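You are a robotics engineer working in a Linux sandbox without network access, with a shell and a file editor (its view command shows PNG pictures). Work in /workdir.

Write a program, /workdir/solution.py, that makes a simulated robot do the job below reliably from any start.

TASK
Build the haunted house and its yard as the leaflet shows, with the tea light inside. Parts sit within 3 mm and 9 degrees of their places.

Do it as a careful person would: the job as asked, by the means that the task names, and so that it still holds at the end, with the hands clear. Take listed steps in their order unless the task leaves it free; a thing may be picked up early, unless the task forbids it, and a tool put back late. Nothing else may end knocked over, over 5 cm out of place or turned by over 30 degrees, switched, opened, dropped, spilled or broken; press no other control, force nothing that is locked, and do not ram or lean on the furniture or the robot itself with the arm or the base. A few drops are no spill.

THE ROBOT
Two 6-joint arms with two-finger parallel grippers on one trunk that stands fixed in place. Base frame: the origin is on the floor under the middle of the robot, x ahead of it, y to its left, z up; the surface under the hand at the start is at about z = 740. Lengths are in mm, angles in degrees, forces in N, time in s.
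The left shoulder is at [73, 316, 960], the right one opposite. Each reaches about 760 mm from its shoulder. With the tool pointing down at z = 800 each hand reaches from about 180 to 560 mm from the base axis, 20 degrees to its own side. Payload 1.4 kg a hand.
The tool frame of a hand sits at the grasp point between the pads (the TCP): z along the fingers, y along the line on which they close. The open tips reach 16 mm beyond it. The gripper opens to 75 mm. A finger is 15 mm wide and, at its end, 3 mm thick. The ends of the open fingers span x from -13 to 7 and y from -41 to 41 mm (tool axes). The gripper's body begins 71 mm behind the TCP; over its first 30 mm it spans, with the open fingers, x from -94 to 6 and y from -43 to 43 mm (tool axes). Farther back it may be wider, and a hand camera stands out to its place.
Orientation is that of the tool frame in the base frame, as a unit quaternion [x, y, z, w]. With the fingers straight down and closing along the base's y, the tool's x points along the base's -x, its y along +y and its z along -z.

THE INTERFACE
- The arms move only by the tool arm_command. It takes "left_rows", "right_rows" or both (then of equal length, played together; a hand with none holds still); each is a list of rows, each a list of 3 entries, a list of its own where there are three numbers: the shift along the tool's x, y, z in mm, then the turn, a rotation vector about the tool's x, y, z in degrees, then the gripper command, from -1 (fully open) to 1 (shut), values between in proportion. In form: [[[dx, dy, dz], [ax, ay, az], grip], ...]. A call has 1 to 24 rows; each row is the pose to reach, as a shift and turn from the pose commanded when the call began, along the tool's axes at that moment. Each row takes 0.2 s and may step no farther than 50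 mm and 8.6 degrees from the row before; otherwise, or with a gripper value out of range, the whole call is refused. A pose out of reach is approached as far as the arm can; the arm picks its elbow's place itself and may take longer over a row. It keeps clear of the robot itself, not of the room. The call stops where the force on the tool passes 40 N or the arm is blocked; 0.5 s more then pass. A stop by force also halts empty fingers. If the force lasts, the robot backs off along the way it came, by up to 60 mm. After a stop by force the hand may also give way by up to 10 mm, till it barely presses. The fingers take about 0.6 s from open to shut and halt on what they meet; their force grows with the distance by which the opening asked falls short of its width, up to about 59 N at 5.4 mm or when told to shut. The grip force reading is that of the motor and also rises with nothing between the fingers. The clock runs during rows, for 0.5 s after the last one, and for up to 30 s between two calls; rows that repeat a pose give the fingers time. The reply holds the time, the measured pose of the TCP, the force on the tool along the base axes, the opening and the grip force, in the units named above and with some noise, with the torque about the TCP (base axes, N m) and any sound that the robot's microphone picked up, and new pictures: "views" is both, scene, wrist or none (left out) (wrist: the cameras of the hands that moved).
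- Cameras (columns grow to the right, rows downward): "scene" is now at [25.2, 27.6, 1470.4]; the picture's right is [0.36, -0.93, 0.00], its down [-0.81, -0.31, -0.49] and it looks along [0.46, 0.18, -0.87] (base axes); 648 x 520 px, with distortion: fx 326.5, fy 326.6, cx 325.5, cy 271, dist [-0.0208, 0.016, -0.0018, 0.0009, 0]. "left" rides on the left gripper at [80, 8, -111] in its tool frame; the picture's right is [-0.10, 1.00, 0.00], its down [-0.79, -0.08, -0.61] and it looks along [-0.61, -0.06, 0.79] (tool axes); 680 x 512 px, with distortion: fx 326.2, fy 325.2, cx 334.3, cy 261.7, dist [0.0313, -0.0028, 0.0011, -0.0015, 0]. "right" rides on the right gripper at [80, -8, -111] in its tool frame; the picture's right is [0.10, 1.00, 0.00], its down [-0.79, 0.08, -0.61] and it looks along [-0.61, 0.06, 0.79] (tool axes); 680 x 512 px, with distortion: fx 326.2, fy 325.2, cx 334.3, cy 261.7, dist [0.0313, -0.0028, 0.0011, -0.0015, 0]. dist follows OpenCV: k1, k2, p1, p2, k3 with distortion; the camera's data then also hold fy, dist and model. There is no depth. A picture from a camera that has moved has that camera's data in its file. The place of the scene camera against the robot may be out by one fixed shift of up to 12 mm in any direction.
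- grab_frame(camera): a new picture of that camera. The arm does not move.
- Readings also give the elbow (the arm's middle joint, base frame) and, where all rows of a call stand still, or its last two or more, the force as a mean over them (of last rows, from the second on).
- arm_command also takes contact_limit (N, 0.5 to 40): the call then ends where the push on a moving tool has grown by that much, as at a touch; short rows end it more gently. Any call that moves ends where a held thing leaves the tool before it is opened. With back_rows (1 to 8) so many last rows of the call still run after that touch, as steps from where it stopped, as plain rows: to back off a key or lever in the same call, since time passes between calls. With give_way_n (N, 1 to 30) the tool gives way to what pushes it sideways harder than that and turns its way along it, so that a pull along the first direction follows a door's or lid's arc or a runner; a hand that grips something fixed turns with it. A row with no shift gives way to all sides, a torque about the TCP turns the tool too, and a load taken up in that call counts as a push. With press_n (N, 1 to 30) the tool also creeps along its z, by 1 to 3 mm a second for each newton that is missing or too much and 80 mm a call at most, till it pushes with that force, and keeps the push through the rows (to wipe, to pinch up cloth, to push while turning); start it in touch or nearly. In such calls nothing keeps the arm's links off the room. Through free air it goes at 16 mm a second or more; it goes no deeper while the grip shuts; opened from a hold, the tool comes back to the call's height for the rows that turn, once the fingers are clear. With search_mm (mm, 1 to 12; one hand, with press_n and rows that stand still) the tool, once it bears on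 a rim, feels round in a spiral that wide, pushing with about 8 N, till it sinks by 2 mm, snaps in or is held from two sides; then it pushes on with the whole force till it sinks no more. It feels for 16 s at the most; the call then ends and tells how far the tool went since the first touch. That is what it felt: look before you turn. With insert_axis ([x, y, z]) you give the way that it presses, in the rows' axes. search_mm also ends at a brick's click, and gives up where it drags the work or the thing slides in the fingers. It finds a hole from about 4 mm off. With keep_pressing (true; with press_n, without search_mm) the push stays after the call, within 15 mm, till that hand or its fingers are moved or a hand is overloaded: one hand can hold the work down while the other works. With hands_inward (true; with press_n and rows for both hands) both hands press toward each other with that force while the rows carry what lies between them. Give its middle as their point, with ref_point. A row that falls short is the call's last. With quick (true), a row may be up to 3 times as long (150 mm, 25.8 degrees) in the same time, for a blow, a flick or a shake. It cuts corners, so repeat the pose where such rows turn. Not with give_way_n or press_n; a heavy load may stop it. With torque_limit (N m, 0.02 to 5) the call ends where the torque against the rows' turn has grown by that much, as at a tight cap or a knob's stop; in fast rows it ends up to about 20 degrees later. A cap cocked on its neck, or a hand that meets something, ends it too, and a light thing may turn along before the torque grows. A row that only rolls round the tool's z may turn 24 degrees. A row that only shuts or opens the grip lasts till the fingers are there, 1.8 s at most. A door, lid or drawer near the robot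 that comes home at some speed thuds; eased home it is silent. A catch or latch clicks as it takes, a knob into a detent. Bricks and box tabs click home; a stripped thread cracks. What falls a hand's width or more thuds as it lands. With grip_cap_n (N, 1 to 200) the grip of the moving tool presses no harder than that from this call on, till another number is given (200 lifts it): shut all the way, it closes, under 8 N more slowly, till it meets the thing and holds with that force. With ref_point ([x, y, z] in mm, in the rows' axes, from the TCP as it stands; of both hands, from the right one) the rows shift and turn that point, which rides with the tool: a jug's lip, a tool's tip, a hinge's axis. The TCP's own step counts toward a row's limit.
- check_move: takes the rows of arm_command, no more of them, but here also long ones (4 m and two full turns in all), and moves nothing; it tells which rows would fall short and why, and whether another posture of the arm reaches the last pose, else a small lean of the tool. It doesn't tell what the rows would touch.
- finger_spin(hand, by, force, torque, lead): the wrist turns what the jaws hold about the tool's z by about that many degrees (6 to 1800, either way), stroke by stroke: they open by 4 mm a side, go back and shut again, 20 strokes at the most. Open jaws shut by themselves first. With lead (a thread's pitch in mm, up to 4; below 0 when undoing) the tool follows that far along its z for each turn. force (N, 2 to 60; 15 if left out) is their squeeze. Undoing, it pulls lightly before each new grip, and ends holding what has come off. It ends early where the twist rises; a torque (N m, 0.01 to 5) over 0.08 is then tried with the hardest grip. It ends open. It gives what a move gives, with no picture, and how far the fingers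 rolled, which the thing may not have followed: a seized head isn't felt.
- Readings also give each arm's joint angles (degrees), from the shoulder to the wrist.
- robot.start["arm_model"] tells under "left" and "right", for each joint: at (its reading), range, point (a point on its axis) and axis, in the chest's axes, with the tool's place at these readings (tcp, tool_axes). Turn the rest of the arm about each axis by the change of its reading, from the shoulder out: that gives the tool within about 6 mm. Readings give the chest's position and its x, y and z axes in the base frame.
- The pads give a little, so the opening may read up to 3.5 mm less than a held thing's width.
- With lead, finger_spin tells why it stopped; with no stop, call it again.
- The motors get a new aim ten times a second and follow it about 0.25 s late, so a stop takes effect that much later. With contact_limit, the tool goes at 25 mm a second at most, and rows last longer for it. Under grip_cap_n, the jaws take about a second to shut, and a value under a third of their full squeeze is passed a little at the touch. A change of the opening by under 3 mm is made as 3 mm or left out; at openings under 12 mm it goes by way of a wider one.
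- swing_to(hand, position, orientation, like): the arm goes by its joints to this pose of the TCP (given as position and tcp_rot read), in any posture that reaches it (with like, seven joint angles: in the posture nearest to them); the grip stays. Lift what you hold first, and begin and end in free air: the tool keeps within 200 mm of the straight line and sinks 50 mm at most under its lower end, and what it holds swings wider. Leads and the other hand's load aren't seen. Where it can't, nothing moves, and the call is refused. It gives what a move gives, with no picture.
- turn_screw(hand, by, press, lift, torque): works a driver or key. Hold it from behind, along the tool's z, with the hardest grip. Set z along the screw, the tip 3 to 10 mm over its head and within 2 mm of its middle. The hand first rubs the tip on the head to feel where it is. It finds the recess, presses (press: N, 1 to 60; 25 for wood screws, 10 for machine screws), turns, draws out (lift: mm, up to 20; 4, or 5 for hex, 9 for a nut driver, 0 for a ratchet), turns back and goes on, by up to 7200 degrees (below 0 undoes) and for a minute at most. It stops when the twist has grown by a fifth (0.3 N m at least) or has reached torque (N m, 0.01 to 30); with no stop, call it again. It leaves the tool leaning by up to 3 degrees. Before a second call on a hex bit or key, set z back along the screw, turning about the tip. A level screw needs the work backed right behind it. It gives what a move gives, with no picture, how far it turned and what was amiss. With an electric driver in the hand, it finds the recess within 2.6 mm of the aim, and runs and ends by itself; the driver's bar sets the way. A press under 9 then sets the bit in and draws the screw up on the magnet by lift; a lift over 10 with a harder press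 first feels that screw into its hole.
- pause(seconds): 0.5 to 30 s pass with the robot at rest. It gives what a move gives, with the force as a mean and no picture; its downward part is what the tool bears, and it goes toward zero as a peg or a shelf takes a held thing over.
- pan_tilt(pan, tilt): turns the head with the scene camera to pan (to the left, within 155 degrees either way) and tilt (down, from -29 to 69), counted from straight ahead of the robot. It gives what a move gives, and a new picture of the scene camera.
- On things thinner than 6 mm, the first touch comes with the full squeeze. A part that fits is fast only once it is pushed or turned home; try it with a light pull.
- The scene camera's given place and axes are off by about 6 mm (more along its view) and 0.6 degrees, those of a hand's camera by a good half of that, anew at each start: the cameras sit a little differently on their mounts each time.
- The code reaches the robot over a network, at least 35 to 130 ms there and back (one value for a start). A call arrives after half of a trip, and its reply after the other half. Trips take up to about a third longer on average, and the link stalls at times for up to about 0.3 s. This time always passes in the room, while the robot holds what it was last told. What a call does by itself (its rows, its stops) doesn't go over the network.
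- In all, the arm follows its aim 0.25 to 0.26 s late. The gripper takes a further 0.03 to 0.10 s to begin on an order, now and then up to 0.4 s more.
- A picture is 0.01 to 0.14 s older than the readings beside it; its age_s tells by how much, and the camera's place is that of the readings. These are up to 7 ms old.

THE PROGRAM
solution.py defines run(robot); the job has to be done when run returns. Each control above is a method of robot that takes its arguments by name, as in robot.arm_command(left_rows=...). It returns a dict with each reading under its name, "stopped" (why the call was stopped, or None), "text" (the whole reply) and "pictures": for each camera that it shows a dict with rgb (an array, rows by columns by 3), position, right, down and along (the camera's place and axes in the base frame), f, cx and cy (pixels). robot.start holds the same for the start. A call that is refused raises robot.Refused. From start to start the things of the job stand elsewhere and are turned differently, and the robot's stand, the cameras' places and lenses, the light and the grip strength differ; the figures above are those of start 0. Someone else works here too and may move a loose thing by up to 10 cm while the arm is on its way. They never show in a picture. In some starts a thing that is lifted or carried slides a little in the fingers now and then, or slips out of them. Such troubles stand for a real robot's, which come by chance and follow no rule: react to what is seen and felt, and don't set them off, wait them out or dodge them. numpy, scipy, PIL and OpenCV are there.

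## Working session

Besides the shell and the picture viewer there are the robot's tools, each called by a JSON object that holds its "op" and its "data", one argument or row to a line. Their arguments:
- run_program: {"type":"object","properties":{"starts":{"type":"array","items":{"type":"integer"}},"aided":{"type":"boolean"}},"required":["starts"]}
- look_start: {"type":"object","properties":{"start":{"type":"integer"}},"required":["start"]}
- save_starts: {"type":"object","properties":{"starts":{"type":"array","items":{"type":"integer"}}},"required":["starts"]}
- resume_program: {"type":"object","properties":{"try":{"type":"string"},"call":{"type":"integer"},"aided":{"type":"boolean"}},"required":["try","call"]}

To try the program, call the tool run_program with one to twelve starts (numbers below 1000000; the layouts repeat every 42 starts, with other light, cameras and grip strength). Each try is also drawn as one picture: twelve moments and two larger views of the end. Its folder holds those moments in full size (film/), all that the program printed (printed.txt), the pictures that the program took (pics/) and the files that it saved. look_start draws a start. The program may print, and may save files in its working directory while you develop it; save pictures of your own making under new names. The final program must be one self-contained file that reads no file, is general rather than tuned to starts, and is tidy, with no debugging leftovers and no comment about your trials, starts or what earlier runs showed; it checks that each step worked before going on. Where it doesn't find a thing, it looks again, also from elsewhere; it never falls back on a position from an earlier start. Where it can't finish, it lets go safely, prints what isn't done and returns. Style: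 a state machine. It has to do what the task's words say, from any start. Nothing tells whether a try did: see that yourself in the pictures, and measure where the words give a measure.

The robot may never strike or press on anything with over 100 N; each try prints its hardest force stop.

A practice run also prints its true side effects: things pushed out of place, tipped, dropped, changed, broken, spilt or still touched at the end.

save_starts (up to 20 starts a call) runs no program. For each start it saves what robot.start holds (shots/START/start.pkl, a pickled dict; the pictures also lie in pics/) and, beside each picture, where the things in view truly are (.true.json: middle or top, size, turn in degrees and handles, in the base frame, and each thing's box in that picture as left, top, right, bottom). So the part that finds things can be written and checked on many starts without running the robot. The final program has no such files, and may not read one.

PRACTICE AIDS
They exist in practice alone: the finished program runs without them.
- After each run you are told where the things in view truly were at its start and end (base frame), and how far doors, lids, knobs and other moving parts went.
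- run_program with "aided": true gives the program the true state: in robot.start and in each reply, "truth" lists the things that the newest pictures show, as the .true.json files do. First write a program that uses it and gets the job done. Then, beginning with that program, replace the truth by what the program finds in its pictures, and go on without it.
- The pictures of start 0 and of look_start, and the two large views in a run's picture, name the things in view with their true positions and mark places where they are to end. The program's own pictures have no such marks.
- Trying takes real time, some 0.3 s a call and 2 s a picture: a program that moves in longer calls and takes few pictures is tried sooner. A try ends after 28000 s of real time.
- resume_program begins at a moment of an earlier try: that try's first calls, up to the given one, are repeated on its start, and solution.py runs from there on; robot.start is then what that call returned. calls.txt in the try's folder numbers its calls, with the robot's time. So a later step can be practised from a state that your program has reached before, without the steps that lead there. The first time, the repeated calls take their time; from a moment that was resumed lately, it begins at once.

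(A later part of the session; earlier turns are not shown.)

```bash
cd /workdir/dev; wc -l src/*.py; cat build.sh; cat src/70_skills.py
```

```text
   156 src/10_geometry.py
   175 src/20_models.py
    94 src/25_bodies.py
   138 src/28_kit.py
   159 src/30_belief.py
   192 src/35_room.py
   202 src/40_vision.py
   132 src/45_eyes.py
   129 src/50_moving.py
   320 src/60_planning.py
   191 src/65_finding.py
   295 src/70_skills.py
   188 src/80_job.py
  2371 total
#!/bin/bash
# concatenates the sources into core.py
cd /workdir/dev
python - <<'PY'
import glob,re
parts=[open(f).read().strip('\n') for f in sorted(glob.glob('src/*.py'))]
open('core.py','w').write('\n\n\n'.join(parts)+'\n')
PY
# --------------------------------------------------------------------------
# Skills: taking hold, measuring what is held, fitting it, letting go
# --------------------------------------------------------------------------

IN_FINGERS = np.array([0.7, 0.2, 0.7, 0.3, 0.7, 0.3])  # doubt about a held piece, in the tool's axes
SLIPS = np.array([1.0, 0, 1.0, 0, 1.5, 0])  # how it may slide there
SEATED, LAID = [0.3, 0.3, 0.15, 0.6, 0.2, 0.4], [1.5, 1.5, 0.3, 0.3, 0.3, 1.5]
NUDGED = np.array([1.0, 1.0, 0, 0, 0, 0.5])
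LANDINGS = [(-1.5, -3.3), (-1.5, -5.0), (-0.3, -3.3), (-3.0, -4.5), (-1.5, -1.8), (-0.5, -6.0)]  # along, across
SOFT_GRIP, FULL_GRIP = 25, 200


class Dropped(Trouble):
    """The hand has lost what it held."""


class Hand:
    """One hand at work on one thing."""

    def __init__(self, finder, side, name, grasp):
        self.finder, self.belief, self.arms, self.eyes = finder, finder.belief, finder.arms, finder.eyes
        self.side, self.name, self.grasp = side, name, grasp

    def holds(self):
        return self.belief.things[self.name].parent == self.side

    def check_grip(self):
        if abs(self.belief.arms[self.side].opening + 1 - self.grasp.width) > 1.8 + 0.07 * self.grasp.width:
            raise Dropped(f"the {self.name} is not between the fingers")

    def tool_for(self, pose):
        """Where the tool is when the held piece is at this pose."""
        return pose @ inv(self.belief.local(self.name))

    def way_out(self, tool):
        """A straight way or two from a grasp to free air: along the fingers, then up."""
        room, ways = Room(self.belief), []
        opening = (1 - self.arms.grips[self.side]) * FULL_OPENING / 2
        for back, up in itertools.product((0, 20, 40, 60, 85), (0, 25, 50, 80, 110)):
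            way = [tool @ shift(z=-back), shift(z=up) @ tool @ shift(z=-back)]
            if back + up > 35 and slack(self.belief.postures(self.side, np.array(way))).min() > 1:
                passed = np.array(between(tool, way[0], 12) + between(*way, 12))
                free = room.clearance(self.side, passed, opening, alone=True)
                ways.append((math.hypot(back, up) / 8 + 1.2 * up / 50 - min(free[-1], 18) - 5 * min(free.min(), 4), way))
        if not ways:
            raise NoRoute(f"no way to the {self.name}")
        return min(ways, key=lambda entry: entry[0])[1]

    def sight(self):
        """Find the thing, or the board it stands in, in the hand's own picture."""
        picture = self.eyes.take(self.side)
        self.eyes.fingers(picture)
        board = self.belief.things[self.name].parent or self.name
        if board in LOOSE:
            self.finder.boards_in(picture)
        if not self.eyes.find(picture, board, LOOSE_MOVES if board in LOOSE else BOARD_MOVES):
            return False
        if board != self.name:
            self.eyes.find(picture, self.name)
        return True

    def take_hold(self, lean):
        def grip():
            return self.belief.pose(self.name) @ turn(0, lean) @ self.grasp.pose

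        self.arms.set_opening(self.side, jaw_gap(self.grasp, True))
        planned = grip()
        corner, start = self.way_out(planned)
        self.arms.go(self.side, start, [corner, planned])
        if not self.sight():
            raise Missing(self.belief.things[self.name].parent or self.name)
        if gap(planned, grip())[0] > 12:
            raise Trouble(f"the {self.name} has moved")
        self.arms.slide(self.side, grip() @ inv(planned) @ corner, grip())
        self.sight()
        self.arms.settle(self.side, grip(), (2.0, 0.9, 2.0))
        self.arms.jaws(self.side, 0, grip_cap_n=SOFT_GRIP if self.name == "tea light" else FULL_GRIP)
        self.check_grip()

    def attach(self):
        """The pads have centred the piece and set it square between them."""
        off = untwist(inv(self.belief.pose(self.side)) @ self.belief.pose(self.name) @ self.grasp.pose)
        self.belief.put(self.name, self.side, twist(off * (1, 0, 1, 0, 1, 0)) @ inv(self.grasp.pose), [0] * 6)
        self.belief.loosen(self.name, IN_FINGERS, self.grasp.pose)

    def draw_out(self, spot, height):
        """Lift the piece straight out of its joint."""
        up = (self.belief.pose(spot.board) @ spot.place)[:3, 2] if spot.board else np.array([0, 0, 1.0])
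        self.arms.slide(self.side, shift(*height * up) @ self.belief.pose(self.side), step=6)
        self.check_grip()

    def let_go(self):
        self.arms.relax(self.side)
        self.arms.jaws(self.side, jaw_gap(self.grasp, False), grip_cap_n=FULL_GRIP)

    def withdraw(self):
        self.arms.slide(self.side, *self.way_out(self.belief.pose(self.side)), step=12)

    def drag(self, board, goal):
        """Slide a board over the table."""
        here, riders = self.belief.pose(board), Room(self.belief).lying_on(board)
        hold, pull = inv(here) @ self.belief.pose(self.side), unit(goal[:3, 3] - here[:3, 3])
        force = (2.0 if board == "base" else 4.0) * pull + (0, 0, 0.7)
        self.arms.play(self.side, [self.arms.bearing(self.side, pose @ hold, force, pose[:3, 3])
                                   for pose in [here] + between(here, goal, 10, 2.5)])
        self.let_go()
        moved = self.belief.pose(self.side) @ inv(hold)
        self.belief.put(board, None, flat(*moved[:2, 3], TOP, heading(moved)), [2.5, 2.5, 0.1, 0.05, 0.05, 1.5])
        for name in riders:
            self.belief.put(name, None, self.belief.pose(board) @ inv(here) @ self.belief.pose(name), LOOSE_MOVES)
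        self.withdraw()


class Fitting:
    """A held piece is fitted at a spot, watched by the other hand's camera."""

    def __init__(self, hand, spot, pose, manner):
        self.hand, self.spot, self.pose, self.manner = hand, spot, pose, manner
        self.belief, self.arms, self.eyes = hand.belief, hand.arms, hand.eyes
        self.side, self.name, self.watcher = hand.side, hand.name, None
        self.landing = LANDINGS[0]

    def seat(self):
        """Where the piece is to end; a cross-lap follows the pieces that it goes onto."""
        belief, mouth, offset = self.belief, self.pose @ shift(z=self.spot.stroke), np.zeros(3)
        for mate in self.spot.mates:
            moved = inv(mouth) @ belief.local(mate) @ inv(belief.things[mate].nominal) @ mouth
            offset[:2] += np.clip(moved[:2, 3], -2.5, 2.5) / len(self.spot.mates)
        return belief.pose(self.spot.board) @ self.pose @ shift(*offset)

    def state(self):
        """The piece's offsets and turns from its seat."""
        return untwist(inv(self.seat()) @ self.belief.pose(self.name))

    def tool(self, relative):
        return self.hand.tool_for(self.seat() @ relative)

    def leaning(self, along, across, height, lean=None):
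        """A pose at the joint's mouth; `across` counts toward the wall that the edge is drawn against."""
        if not self.manner:
            return shift(z=self.spot.stroke + height)
        edge, draw, full_lean, dip = hooking(self.name, self.spot.joint, self.manner)
        lean, dip = (full_lean, dip) if lean is None else (math.copysign(lean, full_lean), 0)
        return shift(z=self.spot.stroke) @ leaning(edge, lean, dip, (along * bool(dip), across * draw, height))

    def push(self, relative, force):
        """The command that holds the piece at a pose and has it push with a force, in the seat's axes."""
        seat = self.seat()
        point = apply(seat @ relative, [(0, 0, 0)])[0]
        return self.arms.bearing(self.side, self.tool(relative), seat[:3, :3] @ force, point)

    def arrive(self):
        self.arms.go(self.side, self.tool(self.leaning(*self.landing, HOVER)), [self.tool(np.eye(4))])
        self.hand.check_grip()

    def post_watcher(self):
        """The other hand goes where it sees the piece's face and the board, clear of all that is to come."""
        other, piece, seated = OTHER[self.side], self.belief.pose(self.name), self.tool(np.eye(4))
        busy = np.array([self.belief.pose(self.side), seated, seated @ shift(z=-60), shift(z=70) @ seated])
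        middle = apply(np.array([piece, self.seat()]), SKINS[kind_of(self.name)]).mean((0, 1))
        views = self.eyes.best_views(other, middle, [self.name, self.name, self.spot.board], (160, 360),
                                     facing=None if self.name in LOOSE else piece[:3, 1])
        self.watcher = None
        for view in views[:8]:
            if Room(self.belief).suppose(other, view).from_other_arm(self.side, busy).min() > 10:
                try:
                    self.arms.travel(other, self.arms.posture_for(other, view))
                    self.watcher = other
                    return
                except NoRoute:
                    continue

    def look(self):
        """Pictures of the piece and its joint; tells by how many cameras the board and the piece were seen."""
        seen = Counter()
        for camera in filter(None, (self.watcher, self.side)):
            picture = self.eyes.take(camera)
            seen["board"] += bool(self.eyes.find(picture, self.spot.board, BOARD_MOVES))
            for mate in self.spot.mates:
                self.eyes.find(picture, mate)
            seen[camera] += bool(self.eyes.find(picture, self.name, 6 * SLIPS, self.hand.grasp.pose))
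        return seen

    def measure(self):
        """Make sure of where the piece sits in the fingers and where its joint is."""
        self.belief.loosen(self.name, SLIPS, self.hand.grasp.pose)
        self.belief.loosen(self.spot.board, NUDGED)
        for attempt in range(3):
            if attempt or self.watcher is None:
                self.post_watcher()
            seen = self.look()
            if seen["board"] and (seen[self.watcher] or seen[self.side] and (attempt or self.name in LOOSE)):
                return
        if not seen["board"]:
            raise Missing(self.spot.board)

    def hover(self, relative, tolerance, point=(0, 0, 0)):
        self.arms.slide(self.side, self.tool(relative))
        self.arms.settle(self.side, self.tool(relative), tolerance, self.belief.local(self.name) @ shift(*point), 3)

    def follow(self, *legs):
        """Go through commands, each reached in its number of rows."""
        aims = [self.arms.aims[self.side]]
        for aim, rows in legs:
            aims += ramp(aims[-1], aim, rows)
        self.arms.play(self.side, aims[1:])
        self.hand.check_grip()

    def wiggle(self, relative, press, sideways):
        """Press, and rub round in a figure of eight."""
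        self.follow(*((self.push(relative @ turn(2, 0.9 * math.cos(3 * phase)),
                                 (0.6 * sideways * math.sin(2 * phase), sideways * math.sin(phase), -press)), 1)
                      for phase in np.linspace(0, 2 * math.pi, 13)))

    def press_home(self, press):
        """Press the piece down where it is, upright; tells whether it is home."""
        for _ in range(2):
            x, y = np.clip(self.state()[:2], -1.5, 1.5)
            self.follow((self.push(shift(x, y), (0, 0, -press)), 3))
            if self.state()[2] < 1.5:
                return True
            self.wiggle(shift(x, y), press + 0.5, 0.6 * press)
        return self.state()[2] < 1.5

    def hook(self):
        """Dip the leading edge into the joint, draw it against the far wall, and right the piece there."""
        edge, draw, _, dip = hooking(self.name, self.spot.joint, self.manner)
        pull = np.array([0.6 * bool(dip), {"slot": 1.7, "pegs": 1.4, "recess": 0.8}[self.spot.joint] * draw, 0])
        self.hover(self.leaning(*self.landing, 3), (1.3, 1.3, 2.5), edge)
        landed = self.arms.lead(self.side, self.tool(self.leaning(*self.landing, -4)))
        self.follow((landed, 2), (landed, 1), (self.push(self.leaning(0, 0.3, -1.2), pull - (0, 0, 2.7)), 5))
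        hooked = self.state()[2]
        self.follow((self.push(self.leaning(0, 0.3, -3, 3.0), pull * (0.8, 0.5, 0) - (0, 0, 3.3)), 5))

        def sunk():
            return self.state()[2] < max(self.spot.stroke - 3.2, hooked - 2.8)

        for sideways in (1.2, 1.9):
            if sunk() or norm(self.state()[:2]) > 4.5:
                break
            self.wiggle(self.leaning(0, 0, -3, 2.0), 3.3, sideways)
        return sunk() and self.press_home(2.7)

    def lower(self):
        """Lower the piece in short steps; where it is held up, centre it anew, and then rub it in."""
        stroke, stalls = self.spot.stroke, 0
        press = 1.5 if self.name == "bat" else 3.0
        self.hover(shift(z=stroke + 4), (0.9, 0.7, 2.5))
        while self.state()[2] > 1.5:
            wanted = max(self.state()[2] - 9, -2.0)
            self.arms.slide(self.side, self.tool(shift(z=wanted)), step=5)
            self.hand.check_grip()
            height = self.state()[2]
            if height < max(wanted + 3.5, 1.5):
                continue
            stalls += 1
            if stalls > 5:
                return False
            if height < stroke - 4 and (height < TAB + 1.5 or stalls > 2):
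                self.wiggle(shift(z=height), press, 0.3 * press + 0.35 * stalls)
            else:
                self.hover(shift(z=height + 3), 9.0)
                self.belief.loosen(self.spot.board, NUDGED)
                self.look()
                self.hover(shift(z=height + 3), (0.6, 0.6, 2.5))
        return True

    def set_down(self):
        self.follow((self.arms.lead(self.side, self.tool(np.eye(4))), 3), (self.push(np.eye(4), (0, 0, -2.0)), 2))
        return self.state()[2] < 3

    def insert(self, attempt):
        """Tells whether the piece went home, by feel and by sight."""
        self.landing = LANDINGS[attempt % len(LANDINGS)]
        home = (self.set_down if self.spot.joint == "flat" else self.hook if self.manner else self.lower)()
        self.belief.loosen(self.spot.board, NUDGED * np.clip(norm(self.state()[:2]), 1, 3))
        if not home:
            return False
        self.belief.loosen(self.name, SLIPS, self.hand.grasp.pose)
        self.look()
        return self.state()[2] < 3 and norm(self.state()[:2]) < (8 if self.spot.joint == "flat" else 3.5)

    def back_out(self):
        self.arms.relax(self.side)
        self.hand.draw_out(self.spot, max(self.spot.stroke + 12 - self.state()[2], 4))
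        self.arms.slide(self.side, self.tool(self.leaning(*self.landing, HOVER)))

    def release(self):
        self.hand.let_go()
        if self.spot.joint == "flat":
            pose = inv(self.belief.pose(self.spot.board)) @ self.belief.pose(self.name)
            self.belief.put(self.name, self.spot.board, flat(*pose[:2, 3], 0, heading(pose)), LAID)
        else:
            self.belief.put(self.name, self.spot.board, self.pose, SEATED)
        self.hand.withdraw()
```

```bash
cd /workdir/dev; cat src/80_job.py; cat src/28_kit.py
```

```text
# --------------------------------------------------------------------------
# The job, as a state machine
# --------------------------------------------------------------------------

MOST_TROUBLES, MOST_FITTINGS = 6, 6  # for one piece


class State(Enum):
    SURVEY = auto()
    CALIBRATE = auto()
    ARRANGE = auto()
    PLAN = auto()
    PICK = auto()
    CARRY = auto()
    FIT = auto()
    CHECK = auto()
    RECOVER = auto()
    INSPECT = auto()
    FINISH = auto()
    END = auto()


class Job:
    def __init__(self, robot):
        rng = np.random.default_rng(1)
        self.robot, self.belief = robot, Belief()
        self.arms, self.eyes = Arms(robot, self.belief, rng), Eyes(robot, self.belief, rng)
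        self.finder = Finder(robot, self.belief, self.arms, self.eyes)
        self.spots = STOCK | {name: LYING for name in LOOSE}
        self.planner = Planner(self.belief, self.spots)
        self.todo, self.undone = list(LEAFLET), []
        self.missing, self.unexamined, self.uncalibrated = list(SEARCHES), set(LOOSE), list(SIDE)
        self.arranged, self.inspections = False, 0
        self.troubles, self.attempts, self.tried = Counter(), Counter(), {name: [] for name in LEAFLET}
        self.slide = self.hop = self.hand = self.fitting = self.trouble = None

    def run(self):
        state = State.SURVEY
        while state is not State.END:
            state = self.step(state)

    def step(self, state):
        try:
            return getattr(self, state.name.lower())()
        except (Trouble, self.robot.Refused) as trouble:
            print(f"{state.name.lower()}: {trouble}")
            self.trouble = trouble
            self.troubles[self.current()] += 1
            if self.troubles[self.current()] > MOST_TROUBLES + 4:
                return State.END if state is State.FINISH else State.FINISH
            return State.RECOVER

    def current(self):
        return self.todo[0] if self.todo else None

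    def holding(self):
        return self.hand is not None and self.hand.holds()

    def give_up(self, name):
        """Leave a piece out, and with it those that rest on it."""
        if name in self.todo:
            self.todo.remove(name)
            self.undone.append(name)
        for other in (other for other, spot in LEAFLET.items() if name in spot.mates):
            self.give_up(other)

    def survey(self):
        self.unexamined |= set(self.missing) & set(LOOSE)
        self.missing = self.finder.survey(self.missing)
        if set(self.missing) & set(BOARDS):
            print("not found:", ", ".join(self.missing))
            return State.FINISH
        for name in self.missing:
            self.unexamined.discard(name)
            self.give_up(name)
        self.missing = []
        return State.CARRY if self.holding() else State.CALIBRATE

    def calibrate(self):
        while self.uncalibrated:
            self.finder.calibrate(self.uncalibrated[0])
            self.uncalibrated.pop(0)
        for name in sorted(self.unexamined):
            self.finder.examine(name)
            self.unexamined.discard(name)
        return State.PLAN if self.arranged else State.ARRANGE

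    def arrange(self):
        """Draw the base, or a rack, nearer where the arms could not do the rest well."""
        self.slide = self.slide or self.planner.arrangement(self.todo, self.finder.front)
        if self.slide is None:
            self.arranged = True
            return State.PLAN
        for name in self.planner.swept(self.slide):
            self.hop = self.planner.next_hop(name, self.tried[name], aside=True)
            return State.PICK
        slide, self.slide = self.slide, None
        start = slide.handle.start
        self.hand = Hand(self.finder, start.hand, start.name, start.grasps[slide.handle.index])
        self.hand.take_hold(0)
        self.planner.slid[slide.board] += 1
        self.hand.drag(slide.board, slide.goal)
        if not self.hand.sight():
            raise Missing(slide.board)
        self.unexamined |= {name for name in LOOSE if slide.board == "right rack"}
        return State.CALIBRATE

    def plan(self):
        if self.troubles[self.current()] >= MOST_TROUBLES:
            self.give_up(self.current())
        if not self.todo:
            return State.INSPECT
        name = self.planner.in_the_way(self.current())
        self.hop = self.planner.next_hop(name or self.current(), self.tried[name or self.current()], aside=bool(name))
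        return State.PICK

    def pick(self):
        start, index = self.hop.start, self.hop.index
        self.hand = Hand(self.finder, start.hand, start.name, start.grasps[index])
        self.tried[start.name].append((start.hand, index))
        self.hand.take_hold(start.manner(index))
        self.hand.attach()
        self.hand.draw_out(start.spot, start.spot.stroke + HOVER)
        return State.CARRY

    def carry(self):
        end = self.planner.end_for(self.hop)
        self.fitting = Fitting(self.hand, end.spot, end.pose, end.manner(self.hop.index))
        self.fitting.arrive()
        return State.FIT

    def fit(self):
        for _ in range(MOST_FITTINGS):
            self.fitting.measure()
            self.attempts[self.hand.name, self.fitting.spot] += 1
            if self.fitting.insert(self.attempts[self.hand.name, self.fitting.spot] - 1):
                self.spots[self.hand.name] = self.fitting.spot
                self.fitting.release()
                return State.CHECK
            self.fitting.back_out()
        raise Trouble(f"the {self.hand.name} does not go in")

    def check(self):
        name, fitting = self.hand.name, self.fitting
        if not self.finder.confirm(name, [camera for camera in (fitting.watcher, fitting.side) if camera]):
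            self.belief.loosen(name, LOOSE_IN_PLACE)
            raise Trouble(f"the {name} does not sit in its place")
        if fitting.spot is LEAFLET[name]:
            self.todo.remove(name)
        return State.PLAN if self.arranged else State.ARRANGE

    def recover(self):
        if self.holding():
            try:
                self.hand.check_grip()
            except Dropped:
                self.belief.put(self.hand.name, None, NOWHERE, [0] * 6)
                self.give_up(self.hand.name)
        if self.hand is not None and not self.holding() and self.arms.grips[self.hand.side] == 1:
            self.hand.let_go()
            self.hand.withdraw()
        if isinstance(self.trouble, NoWay):
            self.arranged, self.slide = False, None
        if isinstance(self.trouble, Missing):
            self.missing = [name for name in SEARCHES if name == self.trouble.name or name in self.missing]
        if self.missing:
            return State.SURVEY
        if self.holding():
            return State.CARRY if self.troubles[self.current()] < MOST_TROUBLES else State.FINISH
        return State.CALIBRATE

    def inspect(self):
        return State.FINISH

    def finish(self):
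        if self.holding():
            self.hand.let_go()
        for hand in SIDE:
            self.arms.park(hand)
        if self.undone + self.todo:
            print("Not done:", ", ".join(self.undone + self.todo))
        else:
            print("The haunted house and its yard are built.")
        return State.END


def run(robot):
    Job(robot).run()
# --------------------------------------------------------------------------
# The leaflet, and how each piece can be held
# --------------------------------------------------------------------------

TOP, RACK_DEPTH, RECESS_DEPTH = TABLE_Z + BOARD, 8.0, 8.0


@dataclass(eq=False)
class Spot:
    """Somewhere for a piece to sit."""
    board: str
    place: np.ndarray  # in the board's frame
    joint: str = "slot"  # or "lap", "pegs", "recess", "flat"
    stroke: float = TAB  # from where the piece first meets its mates to its place
    mates: tuple = ()


def rack_slots(rack, places):
    return {name: Spot(rack, flat(x, y, -RACK_DEPTH, yaw), "slot", RACK_DEPTH) for name, (x, y, yaw) in places.items()}


STOCK = rack_slots("left rack", {
    "door gable": (-68, 105, 0), "window gable": (68, 105, 0), "forked tree": (-60, 20, 0), "tall tree": (60, 20, 0),
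    "left wall": (-68, -55, 0), "right wall": (68, -55, 0), "ridge": (-54.3, -120, 180), "bat": (80, -120, 0),
}) | rack_slots("right rack", {
    "left gravestone": (-105, 30, 0), "ghost": (-35, 30, 0), "right gravestone": (30, 30, 0), "pumpkin": (98, 30, 0),
    "left fence": (-60, 100, 0), "right fence": (60, 100, 0)})

RACKS, WALLS, GABLES = ("left rack", "right rack"), ("left wall", "right wall"), ("window gable", "door gable")
BOARDS, LYING = ("base",) + RACKS, Spot(None, np.eye(4), "flat", 0)
ROOFS = ("left roof board", "right roof board")
LOOSE = ROOFS + ("tea light",)
ON_SLOPE = turn(1, ROOF_SLOPE) @ shift(x=40.3)
LEAFLET = {  # in the order of its steps
    "tea light": Spot("base", flat(*HOUSE, -RECESS_DEPTH, 0), "recess", RECESS_DEPTH),
    "left wall": Spot("base", flat(-77, 42, -TAB, 90)),
    "right wall": Spot("base", flat(7, 42, -TAB, 90)),
    "window gable": Spot("base", flat(-35, 84, -TAB, 0), "lap", 70, WALLS),
    "door gable": Spot("base", flat(-35, 0, -TAB, 0), "lap", 70, WALLS),
    "ridge": Spot("base", flat(-35, 32, 92.2, -90), "lap", 22.8, GABLES),
    "left roof board": Spot("base", flat(*HOUSE, 118, 180) @ ON_SLOPE, "pegs", 6.5, GABLES),
    "right roof board": Spot("base", flat(*HOUSE, 118, 0) @ ON_SLOPE, "pegs", 6.5, GABLES),
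    "bat": Spot("base", flat(-35, -20, 107.6, 0), "lap", 23.6, ("ridge",)),
    "forked tree": Spot("base", flat(74, 55, -TAB, 0)),
    "tall tree": Spot("base", flat(74, 55, 0, 90), "lap", 57.3, ("forked tree",)),
    "pumpkin": Spot("base", flat(22, -58, -TAB, 0)),
    "ghost": Spot("base", flat(-85, -52, -TAB, 0)),
    "left gravestone": Spot("base", flat(48, -18, -TAB, 0)),
    "right gravestone": Spot("base", flat(92, -18, -TAB, 0)),
    "left fence": Spot("base", flat(-70, -96, -TAB, 0)),
    "right fence": Spot("base", flat(70, -96, -TAB, 0)),
}


def poses_at(spot, name):
    """The poses, in the board's frame, in which a piece sits rightly at a spot."""
    if kind_of(name) == "tea light":
        yaws = range(0, 360, 45)
    else:
        yaws = (0,) if spot is LEAFLET[name] and kind_of(name) in ("ridge", "roof board") else (0, 180)
    return [spot.place @ turn(2, yaw) for yaw in yaws]


def half_foot(name):
    """Half the length of the part of a plate that stands in a slot."""
    outline = SHAPES[kind_of(name)][0].outline
    return outline[outline[:, 1] < 3, 0].max()


FINGERTIP, PAD = 15.5, 5.0  # beyond the tool's point
PAD_PLACES = {  # where the middle of the pads may lie on each plate, the best first
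    "wall": [(0, 56)], "door gable": [(0, 95), (0, 75)], "window gable": [(0, 102), (0, 66)],
    "ridge": [(-10, 24), (10, 24)], "bat": [(-14, 26), (14, 26)], "forked tree": [(0, 48), (0, 56), (0, 36)],
    "tall tree": [(0, 88), (0, 98)], "fence": [(0, 29)], "ghost": [(0, 46), (0, 55), (0, 34)],
    "pumpkin": [(0, 30), (0, 35)], "gravestone": [(0, 31), (0, 38)],
}
EDGE_PLACES = {  # x, z, width
    "gravestone": (0, 27, 27.0), "forked tree": (0, 40, 18.8), "tall tree": (0, 55, 19.0), "ghost": (0, 23, 34.8),
    "ridge": (-35, 59.8, 24.0), "pumpkin": (0, 25, 50.0)}


@dataclass
class Grasp:
    pose: np.ndarray  # of the tool, in the piece's frame
    width: float
    cost: float


def face_grasps(pads):
    return [Grasp(shift(x, 0, z) @ turn(1, tilt) @ turn(2, flip) @ DOWN @ shift(z=-PAD), THICK, (tilt / 45)**2 + 0.2 * rank)
            for rank, (x, z) in enumerate(pads) for tilt in range(-70, 71, 10) for flip in (0, 180)]


def edge_grasps(kind, x, z, width):
    """Grasps of a narrow plate by its two edges, which let the hand lean out of the plate's plane."""
    grasps = [Grasp(flat(x, 0, z, 90) @ turn(1, tilt) @ turn(2, flip) @ DOWN @ shift(z=-PAD), width, 6 + (tilt / 60)**2)
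              for tilt in range(-60, 61, 15) for flip in (0, 180)]
    prism = SHAPES[kind][0]
    return [grasp for grasp in grasps
            if prism.distance(apply(inv(prism.frame) @ grasp.pose, hand_skin("left", width + 9))).min() > 2]


def side_grasps(x, y, lowest, sides, tilts):
    """Grasps of an upright block by its sides (closing direction: width), with the fingers above a level."""
    grasps = []
    for (yaw, width), tilt, flip in itertools.product(sides.items(), tilts, (0, 180)):
        pose = turn(1, tilt) @ turn(2, flip) @ DOWN @ shift(z=3 - FINGERTIP)
        depth = apply(pose, np.concatenate(FINGER_CUTS))[:, 2].min()
        if depth > -7:
            grasps.append(Grasp(flat(x, y, lowest - depth, yaw) @ pose, width, (tilt / 35)**2))
    return grasps


GRASPS = {kind: face_grasps(pads) for kind, pads in PAD_PLACES.items()}
for kind, place in EDGE_PLACES.items():
    GRASPS[kind] += edge_grasps(kind, *place)
GRASPS["roof board"] = side_grasps(1, 0, THICK + 1.5, {0: 24, 90: 26}, range(-40, 41, 10))
GRASPS["tea light"] = side_grasps(0, 0, RECESS_DEPTH + 0.5, {0: 38, 30: 38, 60: 38, 90: 38, 120: 38, 150: 38}, (-30, -15, 0, 15, 30))
GRASPS["base"] = (side_grasps(-84.2, 42, -6.5, {90: 59.6}, range(-30, 31, 10))
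                  + side_grasps(-35, 85.7, -6.5, {0: 48.6}, range(-30, 31, 10)))


def hooking(name, joint, side):
    """How a piece is led into a tight joint: it leans, so that one edge dips in, and is drawn against the far wall.

    Gives that edge in the piece's frame, the way to draw it along y, the lean and the dip of the leading corner.
    """
    if joint == "pegs":
        return np.array([0, 44.0 * side, 0]), -side, -12.0 * side, 0.0
    if joint == "recess":
        return np.array([0, 19.0 * side, 0]), side, -9.0 * side, 0.0
    half = half_foot(name) - 1.5
    return np.array([half, 2.0 * side, 0]), side, -16.0 * side, math.degrees(0.8 / half)


def leaning(edge, lean, dip, offset):
    """A piece's pose, relative to its upright pose at the joint's mouth, when it leans about an edge."""
    return shift(*(edge + offset)) @ turn(0, lean) @ turn(1, dip) @ shift(*-edge)
```

```bash
cd /workdir/dev; cat src/50_moving.py; cat src/45_eyes.py; cat src/30_belief.py
```

```text
# --------------------------------------------------------------------------
# Moving the arms
# --------------------------------------------------------------------------

STICTION = np.array([0.09, 0.42, 0.22, 0.2, 0.1, 0.3])  # how far each joint trails its command while it moves
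STIFFNESS = np.array([80, 80, 80, 12, 10, 10]) * 1000 * math.pi / 180  # N mm per degree


class Trouble(Exception):
    """A step did not go as it should."""


class NoRoute(Trouble):
    """An arm cannot get there; it has touched nothing."""


def between(A, B, step=49.0, turn_step=8.4):
    """Poses on the straight way from A to B, without A."""
    d = untwist(inv(A) @ B)
    count = max(1, math.ceil(norm(d[:3]) / step), math.ceil(norm(d[3:]) / turn_step))
    return ramp(A, B, count)


def ramp(A, B, count):
    return list(A @ twist(np.arange(1, count + 1)[:, None] / count * untwist(inv(A) @ B)))


class Arms:
    def __init__(self, robot, belief, rng):
        self.robot, self.belief, self.rng = robot, belief, rng
        belief.read(robot.start)
        self.aims = {hand: arm.reading for hand, arm in belief.arms.items()}
        self.grips = {hand: -1.0 for hand in SIDE}

    def play(self, hand, aims, **options):
        """Lead a hand through poses given as the arm reads them."""
        aims = [pose for A, B in zip([self.aims[hand], *aims], aims) for pose in between(A, B)]
        for first in range(0, len(aims), 24):
            some = aims[first:first + 24]
            steps = untwist(inv(self.aims[hand]) @ np.array(some))
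            rows = [[step[:3].tolist(), step[3:].tolist(), self.grips[hand]] for step in steps]
            reply = self.robot.arm_command(**{hand + "_rows": rows}, **options)
            self.belief.read(reply)
            short = next((reply[key] for key in reply if "reach" in key), None)
            self.aims[hand] = self.belief.arms[hand].reading if short or reply["stopped"] else some[-1]
            if short:
                raise NoRoute(f"the {hand} arm fell short: {short}")
            if reply["stopped"]:
                raise Trouble(f"the {hand} arm stopped: {reply['stopped']}")

    def set_opening(self, hand, opening):
        """The jaws go to this opening with the hand's next move."""
        self.grips[hand] = 1 - 2 * opening / FULL_OPENING

    def jaws(self, hand, opening, **options):
        self.set_opening(hand, opening)
        self.play(hand, [self.aims[hand]] * 2, **options)

    def posture_for(self, hand, goal):
        posture = self.belief.posture(hand, goal)
        if slack(posture) < -1:
            raise NoRoute(f"a pose is out of the {hand} arm's reach")
        return posture

    def travel(self, hand, posture, insist=False, step=45.0):
        """Go to a posture round all obstacles; if it insists, also by a narrow way."""
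        room = Room(self.belief)
        room.openings[hand] = max(room.openings[hand], (1 - self.grips[hand]) * FULL_OPENING / 2)
        route = room.route(hand, posture, self.rng) or insist and room.route(hand, posture, self.rng, 4.0)
        if not route:
            raise NoRoute(f"no free way for the {hand} arm")
        aims, last = [], np.nan_to_num(backward(hand, self.aims[hand]))
        for q in route:
            fine = forward(hand, last + np.linspace(0, 1, 41)[:, None] * (q - last))
            distances, angles = gap(fine[:-1], fine[1:])
            along = np.r_[0, np.cumsum(np.maximum(distances / step, angles / 7.5))]
            parts = np.interp(np.linspace(0, along[-1], math.ceil(along[-1]) + 2)[1:], along, np.linspace(0, 1, 41))
            aims += list(forward(hand, last + parts[:, None] * (q - last)))
            aims.append(aims[-1])
            last = q
        self.play(hand, aims)

    def park(self, hand, posture=PARKED):
        if abs(self.belief.arms[hand].joints - posture).max() > 3:
            self.travel(hand, posture, posture is PARKED)

    def go(self, hand, goal, then=()):
        """Travel to a true tool pose. The other arm makes way for it, and for the poses that follow."""
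        posture, other = self.posture_for(hand, goal), OTHER[hand]
        for aside in (self.belief.arms[other].joints, HOME, PARKED):
            room = Room(self.belief).suppose(other, self.belief.tools(other, aside))
            if aside is PARKED or room.from_other_arm(hand, np.array([goal, *then])).min() > 22:
                try:
                    self.park(other, aside)
                    return self.travel(hand, posture, aside is PARKED)
                except NoRoute:
                    if aside is PARKED:
                        raise

    def lead(self, hand, goal):
        """The command that brings the tool to a true pose in spite of the joints' friction."""
        wanted = self.posture_for(hand, goal)
        missing = wanted - backward(hand, self.belief.arms[hand].reading)
        return forward(hand, wanted + STICTION * np.clip(missing / 0.08, -1, 1))

    def slide(self, hand, *goals, step=15.0):
        """Go straight to each of some true tool poses."""
        aims = [self.aims[hand]]
        for goal in goals:
            aims += between(aims[-1], self.lead(hand, goal), step, 3.0)
        self.play(hand, aims[1:])

    def settle(self, hand, goal, tolerance, frame=np.eye(4), tries=4):
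        """Correct the tool's pose until a frame that rides on it is where it should be."""
        for _ in range(tries):
            if (abs(untwist(inv(goal @ frame) @ self.belief.pose(hand) @ frame)[:3]) < tolerance).all():
                return
            self.slide(hand, goal)

    def bearing(self, hand, goal, force, point):
        """The command under which the tool, held at a true pose, exerts a force at a point."""
        wanted = self.posture_for(hand, goal)
        moved = apply(forward(hand, wanted + np.vstack([np.zeros(6), 0.01 * np.eye(6)])), apply(inv(goal), [point]))[:, 0]
        torques = (moved[1:] - moved[0]) @ force / math.radians(0.01)
        return forward(hand, wanted + torques / STIFFNESS)

    def relax(self, hand):
        """Stop pushing, and stay where the arm is."""
        self.play(hand, ramp(self.aims[hand], self.belief.arms[hand].reading, 2))


class Eyes:
    def __init__(self, robot, belief, rng):
        self.robot, self.belief, self.rng = robot, belief, rng
        self.lenses = {camera: Lens(data) for camera, data in robot.start["pictures"].items()}

    def take(self, camera):
        return Picture(camera, self.robot.grab_frame(camera=camera)["pictures"][camera])

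    def match(self, picture, edges, relation, least_share, floor=None):
        """Fit edges to a picture; None if they are not in view."""
        T, H, prior = self.belief.predict(relation)
        if len(edges) < 12 or edges.in_picture(picture, T)[2].sum() < 8:
            return None
        fit = fine_fit(picture, edges, T, prior, coarse_fit(picture, edges, T, prior, self.rng))
        fit.found, fit.lesson = fit.share > least_share and fit.surprise < 60, (relation, H, prior)
        if floor is not None:
            gained = inv(fit.covariance) - inv(prior)
            fit.covariance = inv(inv(prior) + gained @ inv(np.eye(6) + np.diag(np.square(floor)) @ gained))
        return fit

    def accept(self, fit):
        if fit:
            self.belief.learn(*fit.lesson, fit.pose, fit.covariance)
        return fit

    def fingers(self, picture):
        hand = picture.camera
        return self.accept(self.match(picture, finger_edges(self.belief.arms[hand].opening),
                                      lambda x: inv(self.belief.mount(hand, x)), 0.5))

    def thing(self, picture, name, without=None, least_share=0.5):
        """Fit a thing, with the pieces that stand in it, where it is believed to be."""
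        belief, room = self.belief, Room(self.belief)
        view = belief.camera(picture)
        names = [name] + [child for child in belief.children(name) if child != without]
        edges = Edges.join([room.edges_seen(part, view, picture.camera, picture).moved(
            inv(room.poses[name]) @ room.poses[part]) for part in names])
        return self.match(picture, edges, lambda x: inv(belief.camera(picture, x)) @ belief.pose(name, x),
                          least_share, [0.4] * 3 + [0.15] * 3 if len(names) > 1 else None)

    def find(self, picture, name, moves=None, frame=np.eye(4), without=None):
        """Learn where a thing is. If it fits poorly, it is also sought as far round as it may have moved."""
        fit = self.thing(picture, name, without)
        if fit is not None and moves is not None and (fit.share < 0.75 or fit.surprise > 25):
            before = self.belief.P.copy()
            self.belief.loosen(name, moves, frame)
            wider = self.thing(picture, name, without)
            if wider and wider.share > fit.share + (0.1 if fit.surprise < 25 else -0.03):
                return self.accept(wider)
            self.belief.P = before
        return self.accept(fit)

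    def likely_poses(self, picture, name, area, level, yaws, count, apart):
        """The upright poses within an area that fit a picture best, judged coarsely."""
        belief = self.belief
        view, middle = belief.camera(picture), np.mean(area, 0)
        parts = [(name, np.eye(4))] + [(child, belief.local(child)) for child in belief.children(name)]
        blur = 8 if kind_of(name) in ("base", "rack") else 4
        step = 0.65 * blur * norm(view[:3, 3] - (*middle, level)) / picture.focal[0]
        spots = np.array([shift(x, y, level) for x in np.arange(area[0][0], area[1][0], step)
                          for y in np.arange(area[0][1], area[1][1], step)])
        poses, scores = [], []
        for yaw in yaws:
            eye = inv(flat(*middle, level, yaw)) @ view
            edges = Edges.join([facing_edges(SHAPES[kind_of(part)], (inv(local) @ eye)[:3, 3]).moved(local)
                                for part, local in parts])
            poses.append(spots @ turn(2, yaw))
            scores.append(edge_scores(picture, edges, inv(view) @ poses[-1], blur, 20 * blur))
        poses, scores, best = np.concatenate(poses), np.concatenate(scores), []
        for _ in range(count):
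            best.append(poses[scores.argmax()])
            scores[norm(poses[:, :2, 3] - best[-1][:2, 3]) < apart] = -9
        return best

    def choose(self, picture, name, poses, spread, least_share=0.5):
        """Put a thing at the one of several poses where it fits the picture best; gives that fit."""
        belief, rated = self.belief, []
        before = belief.things[name].parent, belief.local(name), spread
        for pose in poses:
            belief.put(name, None, pose, spread)
            fit = self.thing(picture, name, least_share=least_share)
            if fit:
                rated.append((fit.share * min(fit.amount, 30), fit, pose))
        if not rated:
            belief.put(name, *before)
            return None
        _, fit, pose = max(rated, key=lambda entry: entry[0])
        belief.put(name, None, pose, spread)
        return self.accept(fit)

    def viewpoints(self, hand, target, distances, count=5000, elevations=(12, 90)):
        """Reachable tool poses from which the hand's camera has a point in its clear field."""
        rng, mount = self.rng, camera_mount(hand)
        rise = np.degrees(np.arcsin(rng.uniform(*np.sin(np.radians(elevations)), count)))
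        views = (shift(*target) @ turn(2, rng.uniform(0, 360, count)) @ turn(0, 90 + rise)
                 @ twist(np.outer(-rng.uniform(*distances, count), np.eye(6)[2]))
                 @ turn(2, rng.uniform(0, 360, count)) @ turn(0, -rng.uniform(8, 20, count)))
        tools = views @ inv(mount)
        postures = self.belief.postures(hand, tools)
        good = slack(postures) > 7
        return tools[good], views[good], postures[good]

    def best_views(self, hand, target, names, distances, elevations=(12, 90), facing=None, alone=False):
        """Free tool poses that show the named things, the most telling first."""
        room = Room(self.belief)
        tools, views, postures = self.viewpoints(hand, target, distances, elevations=elevations)
        effort = norm((postures - room.postures[hand]) * (1, 1, 1, 0.5, 0.5, 0.3)) / 100
        aslant = 0 if facing is None else 1 - abs(unit(views[:, :3, 3] - target) @ facing)
        order = np.argsort(0.5 * effort + 2 * aslant + self.rng.uniform(0, 1, len(tools)))
        free = []
        for batch in np.array_split(order[:600], 12):
            if len(free) < 24 and len(batch):
                free += list(batch[room.clearance(hand, tools[batch], alone=alone, rough=True) > 20])
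        rated = []
        for i in free[:24]:
            room.suppose(hand, tools[i])
            gain = sum(self.gain(room, name, views[i], hand) for name in names)
            rated.append((gain - effort[i], i))
        return [tools[i] for _, i in sorted(rated, reverse=True)]

    def gain(self, room, name, view, camera):
        """How much a picture would tell about where a thing is."""
        lens, T = self.lenses[camera], inv(view) @ room.poses[name]
        edges = room.edges_seen(name, view, camera, lens)
        if len(edges) < 12:
            return -5.0
        _, normals, weights = edges.in_picture(lens, T)
        J = np.einsum("ni,nia->na", normals, pixel_jacobian(lens, edges, T))
        J *= np.maximum(self.belief.spread(name), [0.3] * 3 + [0.1] * 3)
        return np.linalg.slogdet(np.eye(6) + (J.T * weights) @ J / (0.35 + weights.sum() / 300))[1] / 2
# --------------------------------------------------------------------------
# What is known: one Kalman filter over the arms' errors and the things' poses
# --------------------------------------------------------------------------

ARM_ERRORS = {  # block: spread before anything is seen
    "stand": [2.5, 2.5, 1.5, 0.2, 0.2, 0.3],
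    "zero": [0.7, 1.0, 1.0, 2.0, 2.0, 3.0],
    "gain": [0.15, 0.3, 0.2, 0.25, 0.25, 0.15],
    "sag": [0.1, 0.15, 0.4, 0.5],
    "wobble": [0.04, 0.04, 0.05, 0.15, 0.1, 0.12],
    "mount": [2.3, 2.0, 4.5, 0.3, 0.3, 0.3],
}
MIDDLE_POSTURE = np.array([0, 40, 70, 60, 90, 0.0])
BACKLASH = 0.125


@dataclass
class Thing:
    kind: str
    parent: str  # a thing, a hand or None for the room
    nominal: np.ndarray


@dataclass
class ArmState:
    reading: np.ndarray = None
    joints: np.ndarray = None
    opening: float = FULL_OPENING
    force: np.ndarray = None
    play: float = 0.0  # how far the first joint's link trails its motor


class Belief:
    def __init__(self):
        self.blocks, self.x, self.P = {}, np.zeros(0), np.zeros((0, 0))
        self.things, self.keep_out = {}, []
        self.arms = {hand: ArmState() for hand in SIDE}
        for hand in SIDE:
            for block, spread in ARM_ERRORS.items():
                self.restart((hand, block), spread)
        self.restart(("scene", "mount"), [7, 7, 10, 0.6, 0.6, 0.6])

    def restart(self, key, spread):
        if key not in self.blocks:
            self.blocks[key] = np.arange(len(spread)) + len(self.x)
            self.x, self.P = np.pad(self.x, (0, len(spread))), np.pad(self.P, (0, len(spread)))
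        at = self.blocks[key]
        self.x[at] = self.P[at] = self.P[:, at] = 0
        self.P[at, at] = np.square(spread)

    def loosen(self, name, spread, frame=np.eye(4)):
        """Allow for a small move of a thing, along and about the axes of a frame within it."""
        at = self.blocks[name]
        moves = untwist(frame @ twist(0.01 * np.diag(spread)) @ inv(frame)) * 100
        self.P[np.ix_(at, at)] += moves.T @ moves

    def spread(self, name):
        at = self.blocks[name]
        return np.sqrt(self.P[at, at])

    def put(self, name, parent, pose, spread):
        """Believe a thing to be at a pose in its parent's frame."""
        self.things[name] = Thing(kind_of(name), parent, pose)
        self.restart(name, spread)

    def attach(self, name, parent, spread):
        self.put(name, parent, inv(self.pose(parent)) @ self.pose(name), spread)

    def children(self, parent):
        return [name for name, thing in self.things.items() if thing.parent == parent]

    def read(self, reply):
        for hand, arm in self.arms.items():
            if hand + "_position" not in reply:
                continue
            reading = shift(*reply[hand + "_position"])
            reading[:3, :3] = Rotation.from_quat(reply[hand + "_tcp_rot"]).as_matrix()
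            joints = np.delete(np.array(reply[hand + "_joint angles"], float), 2)
            if arm.joints is not None:
                self._follow(hand, joints - arm.joints)
            arm.reading, arm.joints = reading, joints
            arm.opening = reply[hand + "_grip_width"]
            arm.force = np.array(reply[hand + "_contact_force"], float)

    def _follow(self, hand, moved):
        """A moving arm takes up its backlash and forgets its last small errors."""
        arm = self.arms[hand]
        arm.play = float(np.clip(arm.play - moved[0], -BACKLASH, BACKLASH))
        kept = np.exp(-np.maximum(abs(moved) - 0.1, 0) / 3 - max(norm(moved) - 0.2, 0) / 25)
        at = self.blocks[hand, "wobble"]
        self.x[at] *= kept
        self.P[at] *= kept[:, None]
        self.P[:, at] *= kept
        self.P[at, at] += (1 - kept**2) * np.square(ARM_ERRORS["wobble"])

    def joint_errors(self, hand, q, x, play):
        part = {block: x[..., self.blocks[hand, block]] for block in ARM_ERRORS}
        errors = part["zero"] + part["wobble"] + part["gain"] * np.radians(q - MIDDLE_POSTURE)
        errors[..., 0] += play
        errors[..., 1:5] += part["sag"] * hand_weight_torques(hand, q)
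        return errors

    def stand(self, hand, x):
        shoulder = shift(*SHOULDER * (1, SIDE[hand], 1))
        return shoulder @ twist(x[..., self.blocks[hand, "stand"]]) @ inv(shoulder)

    def correction(self, hand, q, x=None, play=0.0):
        """The pose that turns a tool reading at this posture into the tool's true pose."""
        x = self.x if x is None else x
        return self.stand(hand, x) @ forward(hand, q + self.joint_errors(hand, q, x, play)) @ inv(forward(hand, q))

    def tools(self, hand, postures):
        """Where the tool truly is when the joints read so."""
        return self.stand(hand, self.x) @ forward(hand, postures + self.joint_errors(hand, postures, self.x, 0.0))

    def postures(self, hand, tools):
        """About what the joints read when the tool is truly at these poses."""
        return backward(hand, inv(self.stand(hand, self.x)) @ tools) - self.x[self.blocks[hand, "zero"]]

    def posture(self, hand, tool):
        """Just what they read at one pose."""
        q = self.postures(hand, tool)
        return q + self.x[self.blocks[hand, "zero"]] - self.joint_errors(hand, q, self.x, self.arms[hand].play)

    def pose(self, name, x=None):
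        """True pose of a thing or a tool in the room; rows of states give an array of poses."""
        x = self.x if x is None else x
        if name is None:
            return np.eye(4)
        if name in SIDE:
            arm = self.arms[name]
            return self.correction(name, arm.joints, x, arm.play) @ arm.reading
        return self.pose(self.things[name].parent, x) @ self.local(name, x)

    def local(self, name, x=None):
        return self.things[name].nominal @ twist((self.x if x is None else x)[..., self.blocks[name]])

    def mount(self, hand, x=None):
        return camera_mount(hand) @ twist((self.x if x is None else x)[..., self.blocks[hand, "mount"]])

    def camera(self, picture, x=None):
        x = self.x if x is None else x
        if picture.camera in SIDE:
            return self.pose(picture.camera, x) @ self.mount(picture.camera, x)
        return picture.given @ twist(x[..., self.blocks["scene", "mount"]])

    def predict(self, relation):
        """A pose that depends on the state: its value, Jacobian and covariance."""
        poses = relation(np.vstack([self.x, self.x + 1e-3 * np.eye(len(self.x))]))
        H = untwist(inv(poses[0]) @ poses[1:]).T / 1e-3
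        return poses[0], H, H @ self.P @ H.T + np.diag([1e-3] * 3 + [1e-4] * 3)

    def learn(self, relation, H, prior, found, posterior):
        """Take over the pose and covariance that a measurement gave for a relation."""
        gain = self.P @ H.T @ inv(prior)
        for _ in range(3):
            self.x = self.x + gain @ untwist(inv(relation(self.x)) @ found)
        self.P = self.P - gain @ (prior - posterior) @ gain.T
        self.P = (self.P + self.P.T) / 2
```

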